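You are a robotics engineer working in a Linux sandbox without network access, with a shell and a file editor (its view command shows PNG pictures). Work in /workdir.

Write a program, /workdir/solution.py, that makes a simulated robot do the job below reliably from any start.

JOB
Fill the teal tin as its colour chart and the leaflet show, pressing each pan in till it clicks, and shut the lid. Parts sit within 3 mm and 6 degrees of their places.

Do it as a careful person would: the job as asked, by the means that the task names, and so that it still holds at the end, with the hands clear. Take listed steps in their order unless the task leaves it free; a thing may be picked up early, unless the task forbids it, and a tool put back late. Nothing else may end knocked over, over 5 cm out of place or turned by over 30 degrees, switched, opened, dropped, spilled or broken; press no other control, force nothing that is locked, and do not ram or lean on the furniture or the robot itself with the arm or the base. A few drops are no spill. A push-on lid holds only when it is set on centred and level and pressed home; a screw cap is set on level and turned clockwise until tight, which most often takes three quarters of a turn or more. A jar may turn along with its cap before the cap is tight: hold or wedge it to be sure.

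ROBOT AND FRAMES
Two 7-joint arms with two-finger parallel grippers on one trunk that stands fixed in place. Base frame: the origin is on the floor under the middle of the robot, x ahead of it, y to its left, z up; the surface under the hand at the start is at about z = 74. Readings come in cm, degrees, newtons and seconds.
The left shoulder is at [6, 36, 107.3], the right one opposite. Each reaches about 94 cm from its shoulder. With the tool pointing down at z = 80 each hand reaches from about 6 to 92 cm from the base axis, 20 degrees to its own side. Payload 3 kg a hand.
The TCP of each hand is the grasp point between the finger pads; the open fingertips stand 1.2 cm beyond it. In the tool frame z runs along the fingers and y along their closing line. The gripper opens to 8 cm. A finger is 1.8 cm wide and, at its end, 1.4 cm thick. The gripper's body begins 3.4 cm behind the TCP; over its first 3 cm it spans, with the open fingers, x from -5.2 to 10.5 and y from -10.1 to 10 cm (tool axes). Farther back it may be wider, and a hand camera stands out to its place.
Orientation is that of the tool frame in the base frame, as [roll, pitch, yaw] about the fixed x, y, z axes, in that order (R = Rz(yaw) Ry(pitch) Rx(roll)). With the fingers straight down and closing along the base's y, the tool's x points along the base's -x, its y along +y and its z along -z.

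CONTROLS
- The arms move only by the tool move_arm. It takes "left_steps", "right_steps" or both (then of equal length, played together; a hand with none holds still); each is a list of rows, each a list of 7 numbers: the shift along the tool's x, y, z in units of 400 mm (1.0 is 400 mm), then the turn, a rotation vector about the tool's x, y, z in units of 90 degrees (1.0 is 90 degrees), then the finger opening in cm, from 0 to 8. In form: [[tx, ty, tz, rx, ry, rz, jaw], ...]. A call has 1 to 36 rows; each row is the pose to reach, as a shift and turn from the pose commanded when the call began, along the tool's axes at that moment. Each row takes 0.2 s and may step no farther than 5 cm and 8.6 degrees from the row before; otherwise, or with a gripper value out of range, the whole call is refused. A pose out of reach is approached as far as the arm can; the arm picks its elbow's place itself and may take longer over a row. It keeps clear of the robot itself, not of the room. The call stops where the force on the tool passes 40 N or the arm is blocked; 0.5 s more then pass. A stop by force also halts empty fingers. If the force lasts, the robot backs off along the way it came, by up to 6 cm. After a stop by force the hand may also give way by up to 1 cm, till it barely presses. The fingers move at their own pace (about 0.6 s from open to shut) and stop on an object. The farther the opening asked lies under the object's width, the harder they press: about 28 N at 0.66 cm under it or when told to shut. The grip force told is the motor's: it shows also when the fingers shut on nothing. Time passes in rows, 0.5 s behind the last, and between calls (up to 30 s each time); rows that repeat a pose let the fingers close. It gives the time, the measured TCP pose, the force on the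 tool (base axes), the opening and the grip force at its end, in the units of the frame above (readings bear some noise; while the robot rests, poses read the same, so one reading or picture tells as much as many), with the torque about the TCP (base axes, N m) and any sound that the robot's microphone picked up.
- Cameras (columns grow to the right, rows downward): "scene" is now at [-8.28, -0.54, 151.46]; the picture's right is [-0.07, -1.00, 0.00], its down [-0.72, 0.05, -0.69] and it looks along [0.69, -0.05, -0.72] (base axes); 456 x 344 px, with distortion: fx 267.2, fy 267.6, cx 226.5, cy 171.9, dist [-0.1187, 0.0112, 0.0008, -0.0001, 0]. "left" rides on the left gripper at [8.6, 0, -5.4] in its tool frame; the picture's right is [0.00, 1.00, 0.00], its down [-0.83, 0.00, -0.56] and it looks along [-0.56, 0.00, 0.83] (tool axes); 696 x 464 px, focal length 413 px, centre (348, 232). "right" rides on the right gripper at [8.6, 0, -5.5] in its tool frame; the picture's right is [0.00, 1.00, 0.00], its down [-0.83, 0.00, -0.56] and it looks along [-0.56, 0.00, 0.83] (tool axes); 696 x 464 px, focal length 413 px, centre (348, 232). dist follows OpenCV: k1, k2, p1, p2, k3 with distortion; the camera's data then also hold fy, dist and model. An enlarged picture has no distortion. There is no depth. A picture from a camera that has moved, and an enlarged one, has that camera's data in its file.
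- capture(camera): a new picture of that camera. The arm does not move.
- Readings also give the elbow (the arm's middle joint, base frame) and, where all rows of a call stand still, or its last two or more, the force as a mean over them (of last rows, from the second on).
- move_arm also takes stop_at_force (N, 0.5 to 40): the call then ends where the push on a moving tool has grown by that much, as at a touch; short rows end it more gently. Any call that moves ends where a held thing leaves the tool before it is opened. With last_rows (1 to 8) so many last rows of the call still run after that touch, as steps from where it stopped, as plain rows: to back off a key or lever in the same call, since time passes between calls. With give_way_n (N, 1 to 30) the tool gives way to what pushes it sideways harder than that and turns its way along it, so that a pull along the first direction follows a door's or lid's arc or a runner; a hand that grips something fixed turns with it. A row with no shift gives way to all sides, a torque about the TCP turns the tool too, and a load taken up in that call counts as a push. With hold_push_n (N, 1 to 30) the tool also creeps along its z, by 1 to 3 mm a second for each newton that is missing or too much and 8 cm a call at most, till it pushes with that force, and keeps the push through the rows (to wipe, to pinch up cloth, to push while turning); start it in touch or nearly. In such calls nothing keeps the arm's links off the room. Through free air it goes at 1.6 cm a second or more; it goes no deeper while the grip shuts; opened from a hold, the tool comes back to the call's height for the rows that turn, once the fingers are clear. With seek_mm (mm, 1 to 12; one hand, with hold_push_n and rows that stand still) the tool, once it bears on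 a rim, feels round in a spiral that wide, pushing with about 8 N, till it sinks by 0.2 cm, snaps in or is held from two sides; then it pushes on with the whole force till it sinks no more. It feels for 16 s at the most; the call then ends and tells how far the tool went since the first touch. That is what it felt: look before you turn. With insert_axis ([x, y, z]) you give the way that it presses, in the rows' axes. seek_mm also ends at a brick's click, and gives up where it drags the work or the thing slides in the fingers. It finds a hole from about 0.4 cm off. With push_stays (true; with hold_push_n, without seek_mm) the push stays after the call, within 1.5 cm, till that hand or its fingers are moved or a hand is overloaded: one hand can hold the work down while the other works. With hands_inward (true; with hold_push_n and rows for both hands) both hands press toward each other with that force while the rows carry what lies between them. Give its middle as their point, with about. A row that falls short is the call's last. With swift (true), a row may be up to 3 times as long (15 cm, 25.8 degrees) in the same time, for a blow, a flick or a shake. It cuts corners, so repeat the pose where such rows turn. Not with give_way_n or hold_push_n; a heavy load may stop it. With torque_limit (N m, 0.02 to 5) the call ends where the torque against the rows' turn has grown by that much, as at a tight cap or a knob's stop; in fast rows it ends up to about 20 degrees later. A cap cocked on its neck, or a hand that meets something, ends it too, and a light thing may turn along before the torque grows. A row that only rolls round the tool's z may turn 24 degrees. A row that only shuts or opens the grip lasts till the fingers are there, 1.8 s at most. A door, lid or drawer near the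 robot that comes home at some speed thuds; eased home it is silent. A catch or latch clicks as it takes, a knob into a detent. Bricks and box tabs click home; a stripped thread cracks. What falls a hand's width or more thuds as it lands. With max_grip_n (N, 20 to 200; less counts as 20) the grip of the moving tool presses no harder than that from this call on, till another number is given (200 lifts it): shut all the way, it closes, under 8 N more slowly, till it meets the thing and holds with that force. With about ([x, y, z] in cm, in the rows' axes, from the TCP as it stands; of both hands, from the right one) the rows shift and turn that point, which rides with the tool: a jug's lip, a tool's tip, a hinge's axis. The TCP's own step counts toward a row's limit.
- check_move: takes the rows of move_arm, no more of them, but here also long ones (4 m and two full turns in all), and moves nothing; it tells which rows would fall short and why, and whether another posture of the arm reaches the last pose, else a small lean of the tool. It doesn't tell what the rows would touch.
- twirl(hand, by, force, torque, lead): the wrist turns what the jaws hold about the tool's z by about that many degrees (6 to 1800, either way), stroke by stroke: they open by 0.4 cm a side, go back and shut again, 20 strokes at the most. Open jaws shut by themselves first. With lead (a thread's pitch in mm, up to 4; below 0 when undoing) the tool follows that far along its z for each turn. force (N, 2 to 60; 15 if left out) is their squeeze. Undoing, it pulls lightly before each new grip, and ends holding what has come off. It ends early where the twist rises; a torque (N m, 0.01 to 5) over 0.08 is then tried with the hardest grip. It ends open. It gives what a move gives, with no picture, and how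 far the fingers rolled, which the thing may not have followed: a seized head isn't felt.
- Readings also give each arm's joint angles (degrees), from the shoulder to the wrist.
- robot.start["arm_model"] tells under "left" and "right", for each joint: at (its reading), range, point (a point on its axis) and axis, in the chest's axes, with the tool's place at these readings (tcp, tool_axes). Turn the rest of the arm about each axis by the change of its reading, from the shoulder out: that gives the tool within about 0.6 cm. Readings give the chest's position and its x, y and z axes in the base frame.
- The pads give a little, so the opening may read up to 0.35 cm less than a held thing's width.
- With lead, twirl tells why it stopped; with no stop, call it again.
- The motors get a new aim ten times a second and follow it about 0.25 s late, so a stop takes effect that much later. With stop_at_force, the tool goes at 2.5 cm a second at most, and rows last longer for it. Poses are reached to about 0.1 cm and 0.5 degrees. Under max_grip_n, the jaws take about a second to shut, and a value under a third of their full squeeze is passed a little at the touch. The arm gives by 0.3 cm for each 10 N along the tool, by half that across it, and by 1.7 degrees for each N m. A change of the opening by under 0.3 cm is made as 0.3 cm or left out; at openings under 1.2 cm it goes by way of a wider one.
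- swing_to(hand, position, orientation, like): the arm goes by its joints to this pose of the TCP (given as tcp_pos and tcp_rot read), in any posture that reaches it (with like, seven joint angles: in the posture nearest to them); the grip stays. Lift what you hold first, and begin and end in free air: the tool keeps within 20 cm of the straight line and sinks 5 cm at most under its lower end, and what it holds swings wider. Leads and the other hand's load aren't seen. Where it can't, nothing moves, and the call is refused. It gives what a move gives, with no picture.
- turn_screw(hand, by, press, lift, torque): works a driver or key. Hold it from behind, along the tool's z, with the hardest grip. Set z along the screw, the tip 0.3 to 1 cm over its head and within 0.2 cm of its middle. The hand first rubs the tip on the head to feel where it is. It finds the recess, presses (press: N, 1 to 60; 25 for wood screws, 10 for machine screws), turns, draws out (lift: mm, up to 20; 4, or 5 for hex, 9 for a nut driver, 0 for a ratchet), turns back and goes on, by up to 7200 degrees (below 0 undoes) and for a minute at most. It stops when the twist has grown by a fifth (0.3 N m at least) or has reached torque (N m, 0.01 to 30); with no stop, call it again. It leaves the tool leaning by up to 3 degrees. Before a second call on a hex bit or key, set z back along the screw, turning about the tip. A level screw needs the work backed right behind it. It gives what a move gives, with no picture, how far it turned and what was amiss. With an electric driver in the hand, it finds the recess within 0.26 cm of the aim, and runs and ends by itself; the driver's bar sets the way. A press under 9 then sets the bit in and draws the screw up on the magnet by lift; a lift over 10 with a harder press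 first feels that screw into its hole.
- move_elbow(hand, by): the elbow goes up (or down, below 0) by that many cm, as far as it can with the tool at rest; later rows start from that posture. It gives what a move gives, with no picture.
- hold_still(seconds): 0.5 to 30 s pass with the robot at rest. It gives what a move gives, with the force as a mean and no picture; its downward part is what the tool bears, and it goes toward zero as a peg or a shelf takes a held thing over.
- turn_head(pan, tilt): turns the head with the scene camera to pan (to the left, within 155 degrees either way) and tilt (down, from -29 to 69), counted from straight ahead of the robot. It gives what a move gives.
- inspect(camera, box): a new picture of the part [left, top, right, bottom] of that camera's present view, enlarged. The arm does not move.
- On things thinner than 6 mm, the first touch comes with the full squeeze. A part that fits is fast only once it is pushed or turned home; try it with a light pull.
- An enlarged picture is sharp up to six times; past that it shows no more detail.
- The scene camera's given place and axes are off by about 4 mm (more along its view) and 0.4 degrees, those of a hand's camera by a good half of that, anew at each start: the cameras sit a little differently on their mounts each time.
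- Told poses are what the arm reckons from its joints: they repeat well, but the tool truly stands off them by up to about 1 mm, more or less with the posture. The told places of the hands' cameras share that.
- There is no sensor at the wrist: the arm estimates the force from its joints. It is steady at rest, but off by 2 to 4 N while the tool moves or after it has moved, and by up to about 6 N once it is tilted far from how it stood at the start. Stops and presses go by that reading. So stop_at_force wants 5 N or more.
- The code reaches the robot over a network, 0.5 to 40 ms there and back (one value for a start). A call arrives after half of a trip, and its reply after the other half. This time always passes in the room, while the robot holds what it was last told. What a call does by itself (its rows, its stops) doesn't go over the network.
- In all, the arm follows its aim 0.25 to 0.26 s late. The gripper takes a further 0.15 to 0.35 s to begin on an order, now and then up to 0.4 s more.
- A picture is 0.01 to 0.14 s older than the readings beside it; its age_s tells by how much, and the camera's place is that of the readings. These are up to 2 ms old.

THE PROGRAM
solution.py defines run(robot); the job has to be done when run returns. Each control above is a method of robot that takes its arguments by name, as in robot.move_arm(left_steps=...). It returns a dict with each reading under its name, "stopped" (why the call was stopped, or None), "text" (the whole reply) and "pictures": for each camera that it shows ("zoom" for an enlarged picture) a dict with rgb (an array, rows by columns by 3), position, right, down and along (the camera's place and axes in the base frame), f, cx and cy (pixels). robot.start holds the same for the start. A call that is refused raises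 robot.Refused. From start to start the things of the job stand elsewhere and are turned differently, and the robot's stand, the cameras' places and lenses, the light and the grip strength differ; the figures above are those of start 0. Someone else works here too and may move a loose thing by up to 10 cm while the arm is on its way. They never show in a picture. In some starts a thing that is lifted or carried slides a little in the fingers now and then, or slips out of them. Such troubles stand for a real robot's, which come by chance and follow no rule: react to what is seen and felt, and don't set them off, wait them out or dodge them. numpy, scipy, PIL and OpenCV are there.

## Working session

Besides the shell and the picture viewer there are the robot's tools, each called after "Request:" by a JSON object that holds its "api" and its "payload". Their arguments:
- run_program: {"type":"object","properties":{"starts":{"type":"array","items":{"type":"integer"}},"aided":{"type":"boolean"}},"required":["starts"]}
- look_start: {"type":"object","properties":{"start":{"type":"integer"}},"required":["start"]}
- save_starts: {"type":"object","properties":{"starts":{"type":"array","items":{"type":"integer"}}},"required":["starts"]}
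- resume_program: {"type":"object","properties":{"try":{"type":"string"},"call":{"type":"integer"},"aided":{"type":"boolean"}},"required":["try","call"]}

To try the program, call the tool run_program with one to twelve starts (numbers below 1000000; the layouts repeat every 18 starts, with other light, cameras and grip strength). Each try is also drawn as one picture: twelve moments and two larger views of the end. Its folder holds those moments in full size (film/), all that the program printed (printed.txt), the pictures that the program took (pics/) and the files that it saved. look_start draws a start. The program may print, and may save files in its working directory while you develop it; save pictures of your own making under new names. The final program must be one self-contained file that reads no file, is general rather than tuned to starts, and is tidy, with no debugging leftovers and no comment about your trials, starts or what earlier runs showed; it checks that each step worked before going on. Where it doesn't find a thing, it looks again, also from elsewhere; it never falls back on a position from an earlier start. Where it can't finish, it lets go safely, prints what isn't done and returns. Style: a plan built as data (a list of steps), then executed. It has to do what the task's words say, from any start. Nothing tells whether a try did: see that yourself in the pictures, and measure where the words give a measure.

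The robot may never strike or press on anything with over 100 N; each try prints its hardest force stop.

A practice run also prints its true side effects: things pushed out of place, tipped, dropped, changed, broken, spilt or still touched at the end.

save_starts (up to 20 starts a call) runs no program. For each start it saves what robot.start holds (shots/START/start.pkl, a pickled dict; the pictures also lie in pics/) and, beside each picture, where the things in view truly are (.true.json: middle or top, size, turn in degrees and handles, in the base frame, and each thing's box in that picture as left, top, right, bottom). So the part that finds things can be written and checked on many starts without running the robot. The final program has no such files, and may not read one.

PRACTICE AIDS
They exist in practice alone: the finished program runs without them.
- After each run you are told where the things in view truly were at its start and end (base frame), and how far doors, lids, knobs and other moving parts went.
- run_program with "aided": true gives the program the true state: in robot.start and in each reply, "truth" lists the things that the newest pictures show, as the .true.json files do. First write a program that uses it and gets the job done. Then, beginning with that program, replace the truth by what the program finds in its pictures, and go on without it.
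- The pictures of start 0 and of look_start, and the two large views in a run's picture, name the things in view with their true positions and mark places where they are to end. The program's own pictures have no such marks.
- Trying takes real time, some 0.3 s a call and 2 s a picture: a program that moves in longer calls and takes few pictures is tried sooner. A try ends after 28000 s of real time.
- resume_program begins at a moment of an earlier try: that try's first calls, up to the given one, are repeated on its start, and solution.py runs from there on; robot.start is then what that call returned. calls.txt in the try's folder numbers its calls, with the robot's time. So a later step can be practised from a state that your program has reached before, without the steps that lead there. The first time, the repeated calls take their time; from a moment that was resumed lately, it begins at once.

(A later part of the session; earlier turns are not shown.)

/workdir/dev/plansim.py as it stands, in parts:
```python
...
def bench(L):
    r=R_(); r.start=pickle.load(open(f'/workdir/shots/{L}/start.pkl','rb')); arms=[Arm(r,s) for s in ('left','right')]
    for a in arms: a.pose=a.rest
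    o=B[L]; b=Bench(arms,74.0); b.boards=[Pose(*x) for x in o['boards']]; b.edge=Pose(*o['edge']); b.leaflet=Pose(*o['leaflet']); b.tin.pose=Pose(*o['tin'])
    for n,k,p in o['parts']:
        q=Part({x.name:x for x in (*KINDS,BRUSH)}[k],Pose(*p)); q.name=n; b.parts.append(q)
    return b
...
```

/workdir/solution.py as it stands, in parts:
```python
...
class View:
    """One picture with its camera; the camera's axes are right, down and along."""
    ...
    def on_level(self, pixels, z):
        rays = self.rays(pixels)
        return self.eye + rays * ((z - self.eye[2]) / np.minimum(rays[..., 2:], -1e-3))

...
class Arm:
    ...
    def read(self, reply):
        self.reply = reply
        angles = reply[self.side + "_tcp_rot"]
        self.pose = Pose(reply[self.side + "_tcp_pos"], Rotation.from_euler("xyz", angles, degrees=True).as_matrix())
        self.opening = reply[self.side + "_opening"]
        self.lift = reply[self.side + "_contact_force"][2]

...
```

View /tmp/m.png

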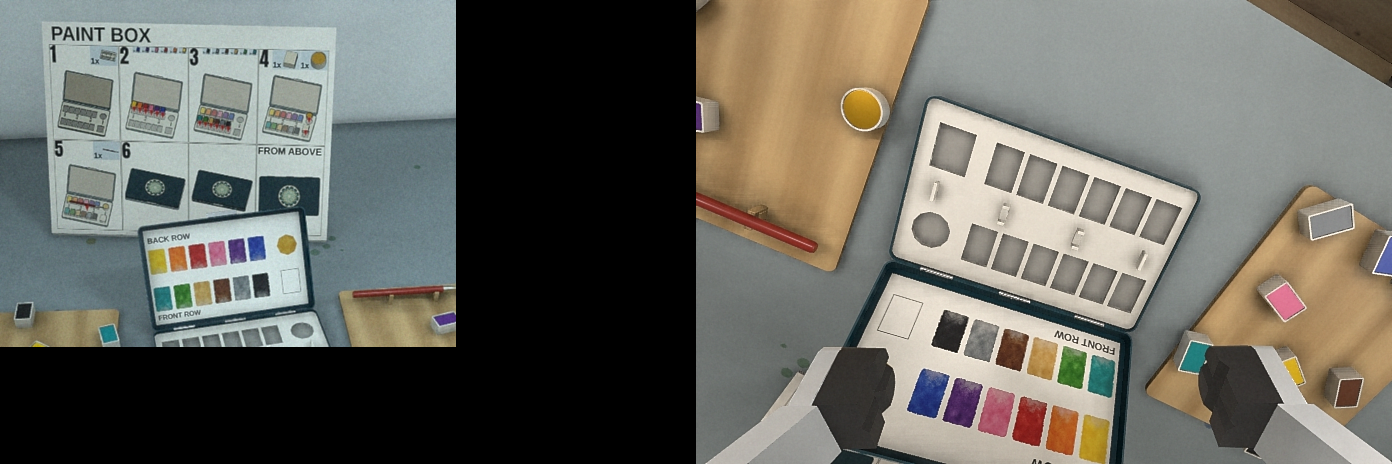

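```bash
cd /workdir; cat > /tmp/a.py <<'E'
exec(open('/workdir/dev/plansim.py').read().split("if __name__")[0])
for L in range(18):
    b=bench(L); s=pickle.load(open(f'shots/{L}/start.pkl','rb')); v=View(s['pictures']['scene'])
    m=v.on_level(v.centre,74.6); mid=np.mean([x.p for x in b.boards],0)
    print(L,s['head pan, tilt'],m[:2].round(0),(mid-m)[:2].round(0),(b.tin.pose.p-m).round(1),round(b.tin.pose.yaw),round(b.edge.yaw),[(x.p-m)[:2].round(0).tolist() for x in b.boards], s['left_tcp_pos'], s['right_tcp_pos'])
print([k for k in s])
E
python /tmp/a.py; sed -n '/def run/,$p' runs/008_start0/solution.py | cut -c1-220; cat runs/008_start0/printed.txt | cut -c1-200 | tail -12
```

```text
0 [-3.8, 46.0] [66. -6.] [0. 1.] [ 0.4 -0.8  0.2] -83 0 [[1.0, -25.0], [0.0, 26.0]] [59.69, 30.41, 107.46] [52.52, -22.5, 104.08]
1 [-0.4, 49.0] [58. -0.] [-2.  1.] [-1.3 -0.3  0.2] -92 0 [[-3.0, -24.0], [-0.0, 26.0]] [60.08, 31.34, 102.1] [62.34, -16.36, 106.35]
2 [-6.3, 42.0] [ 78. -10.] [-2. -5.] [ 1.3 -7.4  0.2] 163 0 [[-1.0, 20.0], [-2.0, -30.0]] [66.67, 13.59, 104.62] [46.61, -24.65, 101.6]
3 [-8.9, 47.7] [ 61. -12.] [ 1. -3.] [ 3.7 -5.1  0.2] 96 0 [[-0.0, -28.0], [2.0, 21.0]] [58.93, 13.89, 99.96] [56.66, -35.87, 101.69]
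4 [-6.1, 48.6] [59. -8.] [4. 4.] [3.7 4.  0.2] -89 0 [[3.0, -22.0], [5.0, 30.0]] [54.35, 25.48, 105.7] [50.29, -22.74, 100.25]
5 [-5.1, 45.8] [66. -7.] [-0. -3.] [ 0.1 -4.4  0.2] 4 0 [[-1.0, -28.0], [0.0, 22.0]] [49.24, 19.16, 108.1] [54.0, -20.28, 107.54]
6 [-8.1, 44.0] [ 71. -12.] [ 0. -3.] [ 4.7 -3.2  0.2] -99 0 [[0.0, -28.0], [0.0, 22.0]] [54.3, 19.45, 105.97] [47.24, -27.71, 101.1]
7 [-11.2, 48.2] [ 59. -15.] [-2. -0.] [-1.2 -0.7  0.2] -90 0 [[-2.0, -26.0], [-2.0, 25.0]] [52.85, 20.36, 100.13] [50.42, -24.38, 104.8]
8 [-0.1, 46.7] [64. -0.] [ 2. -5.] [ 3.3 -5.4  0.2] -90 0 [[2.0, -31.0], [2.0, 20.0]] [51.76, 20.19, 100.37] [65.99, -21.2, 103.15]
9 [-3.4, 47.0] [63. -5.] [-2. -5.] [-0.7 -5.8  0.2] -90 0 [[-4.0, -30.0], [1.0, 21.0]] [47.49, 19.75, 99.78] [59.26, -31.49, 100.5]
10 [-7.6, 47.7] [ 61. -10.] [6. 5.] [9.3 3.7 0.2] -97 0 [[6.0, -20.0], [6.0, 30.0]] [50.78, 22.85, 97.54] [49.14, -20.24, 107.08]
11 [-12.5, 45.2] [ 66. -18.] [0. 3.] [3.4 2.7 0.2] -94 0 [[-0.0, -22.0], [0.0, 28.0]] [61.37, 15.53, 108.28] [45.36, -24.87, 98.34]
12 [-9.4, 44.7] [ 68. -14.] [ 2. -1.] [ 7.9 -1.9  0.2] -88 0 [[1.0, -26.0], [3.0, 23.0]] [54.35, 11.17, 99.98] [47.18, -31.02, 108.53]
13 [-3.7, 46.1] [66. -5.] [5. 5.] [9.5 3.3 0.2] -92 0 [[5.0, -20.0], [6.0, 30.0]] [55.58, 33.5, 99.37] [56.43, -24.8, 107.7]
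14 [-9.6, 49.0] [ 57. -12.] [-1. -3.] [ 0.5 -3.2  0.2] -90 0 [[-1.0, -28.0], [-1.0, 22.0]] [63.56, 12.36, 104.85] [59.02, -27.47, 101.36]
15 [-6.8, 41.7] [ 78. -11.] [-2. -4.] [ 4.4 -4.5  0.2] 76 0 [[-2.0, -29.0], [-2.0, 21.0]] [57.45, 19.21, 107.46] [51.01, -32.47, 103.14]
16 [-10.5, 48.6] [ 58. -14.] [4. 3.] [5.9 3.3 0.2] -91 0 [[4.0, -22.0], [4.0, 28.0]] [65.44, 24.3, 108.39] [48.33, -20.36, 97.75]
17 [-2.2, 48.9] [58. -3.] [ 3. -3.] [ 4.1 -2.7  0.2] -90 0 [[2.0, -28.0], [3.0, 22.0]] [57.51, 29.38, 105.72] [65.74, -20.09, 104.62]
['stopped', 'text', 'clock', 'left_tcp_pos', 'left_tcp_rot', 'left_contact_force', 'left_torque', 'left_opening', 'left_grip_force', 'left_joint angles', 'left_elbow', 'right_tcp_pos', 'right_tcp_rot', 'right_contact_force', 'right_torque', 'right_opening', 'right_grip_force', 'right_joint angles', 'right_elbow', 'chest position', 'chest axes', 'head pan, tilt', 'pictures', 'arm_model']
def run(robot):
    r0=robot.hold_still(seconds=0.5); robot.start.update(r0) if isinstance(robot.start,dict) else None
    b=B(robot); h='right'; out=[]; b.jaw[h]=0
    C=np.array([64.5,-6.2,74.8]); Rt=Rz(-84)
    W=lambda u,v,z: np.array([*(C+Rt@[u,v,0])[:2],z])
    def sc(tag):
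        pic=robot.inspect(camera='scene',box=[190,120,310,210])['pictures']['zoom']; out.append((tag,'scene',b.last,pic))
    def hand(tag):
        out.append((tag,h,b.last,robot.capture(camera=h)['pictures'][h]))
    R=Rz(6)@DOWN
    def L(a,r,o):
        a=math.radians(a); return W(0,7-r*math.cos(a)+o*math.sin(a),75.2+r*math.sin(a)+o*math.cos(a))
    b.go(h,b.cmd[h][0]+[1,0,8],quiet=True); b.go(h,[58,-25,100],R,quiet=True); sc('a'); 
    b.go(h,W(0,-8,100),R,quiet=True); hand('h0')
    b.go(h,L(80,12,6)+[0,0,8],R,quiet=True); b.go(h,L(80,12,5),R,quiet=True)
    for a in (70,55,40,25,10):
        b.go(h,L(a,12,2.9),R,step=0.6,hold=2,stop_at_force=12)
        p=b.cmd[h][0]; b.go(h,p+[1,0,3],quiet=True); b.go(h,p+[1,-20,8],quiet=True); sc(f'lid{a}'); b.go(h,p+[1,0,3],quiet=True)
    b.go(h,W(0,-5.5,81),R); b.go(h,W(0,-5.5,76.5),R,step=0.2,stop_at_force=6); print(b.last['text'][-300:]); hand('touch')
    for i in range(6):
        p=b.cmd[h][0]; b.go(h,p-[0,0,0.25],step=0.1,hold=1)
    b.go(h,W(0,-5.5,95),R); hand('end'); sc('end')
    pickle.dump(out,open('out.pkl','wb'))
t position: [-0.0, 0.01, 107.3]
chest axes: [[1.0, 0.0, 0.0], [0.0, 1.0, 0.0], [0.0, 0.0, 1.0]]
head pan, tilt: [-3.8, 46.0]
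heard: click
stopped in row 19 (right hand): the force on the tool changed by as much as was asked; the commanded pose now lies on the row's line, as far along as the tool got
right aim [59.08 -6.75 77.4 ] at [59.09, -6.74, 77.64] [179.9, 0.2, -173.9] F [-0.7, -4.2, 4.2] T [0.34, 0.34, 0.12] o 0.0 21.7 j [30.2, 37.0, -1.3, 113.4, 1.6, 29.4, 21.7] t 136.0 (4 rows 1.0s) None 
right aim [59.08 -6.75 77.15] at [59.1, -6.73, 77.64] [179.9, 0.3, -173.9] F [-0.8, -5.4, 9.9] T [0.33, 0.36, 0.14] o 0.0 21.8 j [30.2, 37.0, -1.3, 113.4, 1.6, 29.3, 21.7] t 137.3 (4 rows 0.8s) None [
right aim [59.08 -6.75 76.9 ] at [59.1, -6.73, 77.63] [179.9, 0.3, -173.9] F [-2.3, -6.2, 14.2] T [0.3, 0.41, 0.13] o 0.0 22.1 j [30.2, 37.0, -1.3, 113.4, 1.6, 29.3, 21.7] t 138.6 (4 rows 0.8s) None [
right aim [59.08 -6.75 76.65] at [59.11, -6.72, 77.63] [179.8, 0.4, -173.8] F [-4.2, -5.8, 20.1] T [0.32, 0.45, 0.12] o 0.0 22.0 j [30.2, 37.1, -1.3, 113.4, 1.6, 29.2, 21.6] t 139.9 (4 rows 0.8s) None
right aim [59.08 -6.75 76.4 ] at [59.12, -6.72, 77.63] [179.8, 0.4, -173.8] F [-5.9, -6.7, 24.6] T [0.3, 0.48, 0.12] o 0.0 21.6 j [30.2, 37.1, -1.2, 113.4, 1.6, 29.2, 21.6] t 141.2 (4 rows 0.8s) None 
right aim [59.08 -6.75 76.15] at [59.13, -6.69, 77.61] [179.8, 0.4, -173.8] F [-8.4, -8.1, 31.0] T [0.28, 0.52, 0.12] o 0.0 21.7 j [30.1, 37.1, -1.2, 113.3, 1.6, 29.2, 21.6] t 142.5 (4 rows 0.8s) None
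right aim [59.03 -6.77 95.  ] at [58.96, -6.77, 94.93] [-179.7, -0.1, -173.9] F [2.2, -2.3, -1.0] T [0.14, 0.37, 0.06] o 0.0 21.5 j [30.4, 17.8, -1.5, 113.7, 0.3, 48.7, 22.6] t 144.0 (5 rows 0.9s) Non
```

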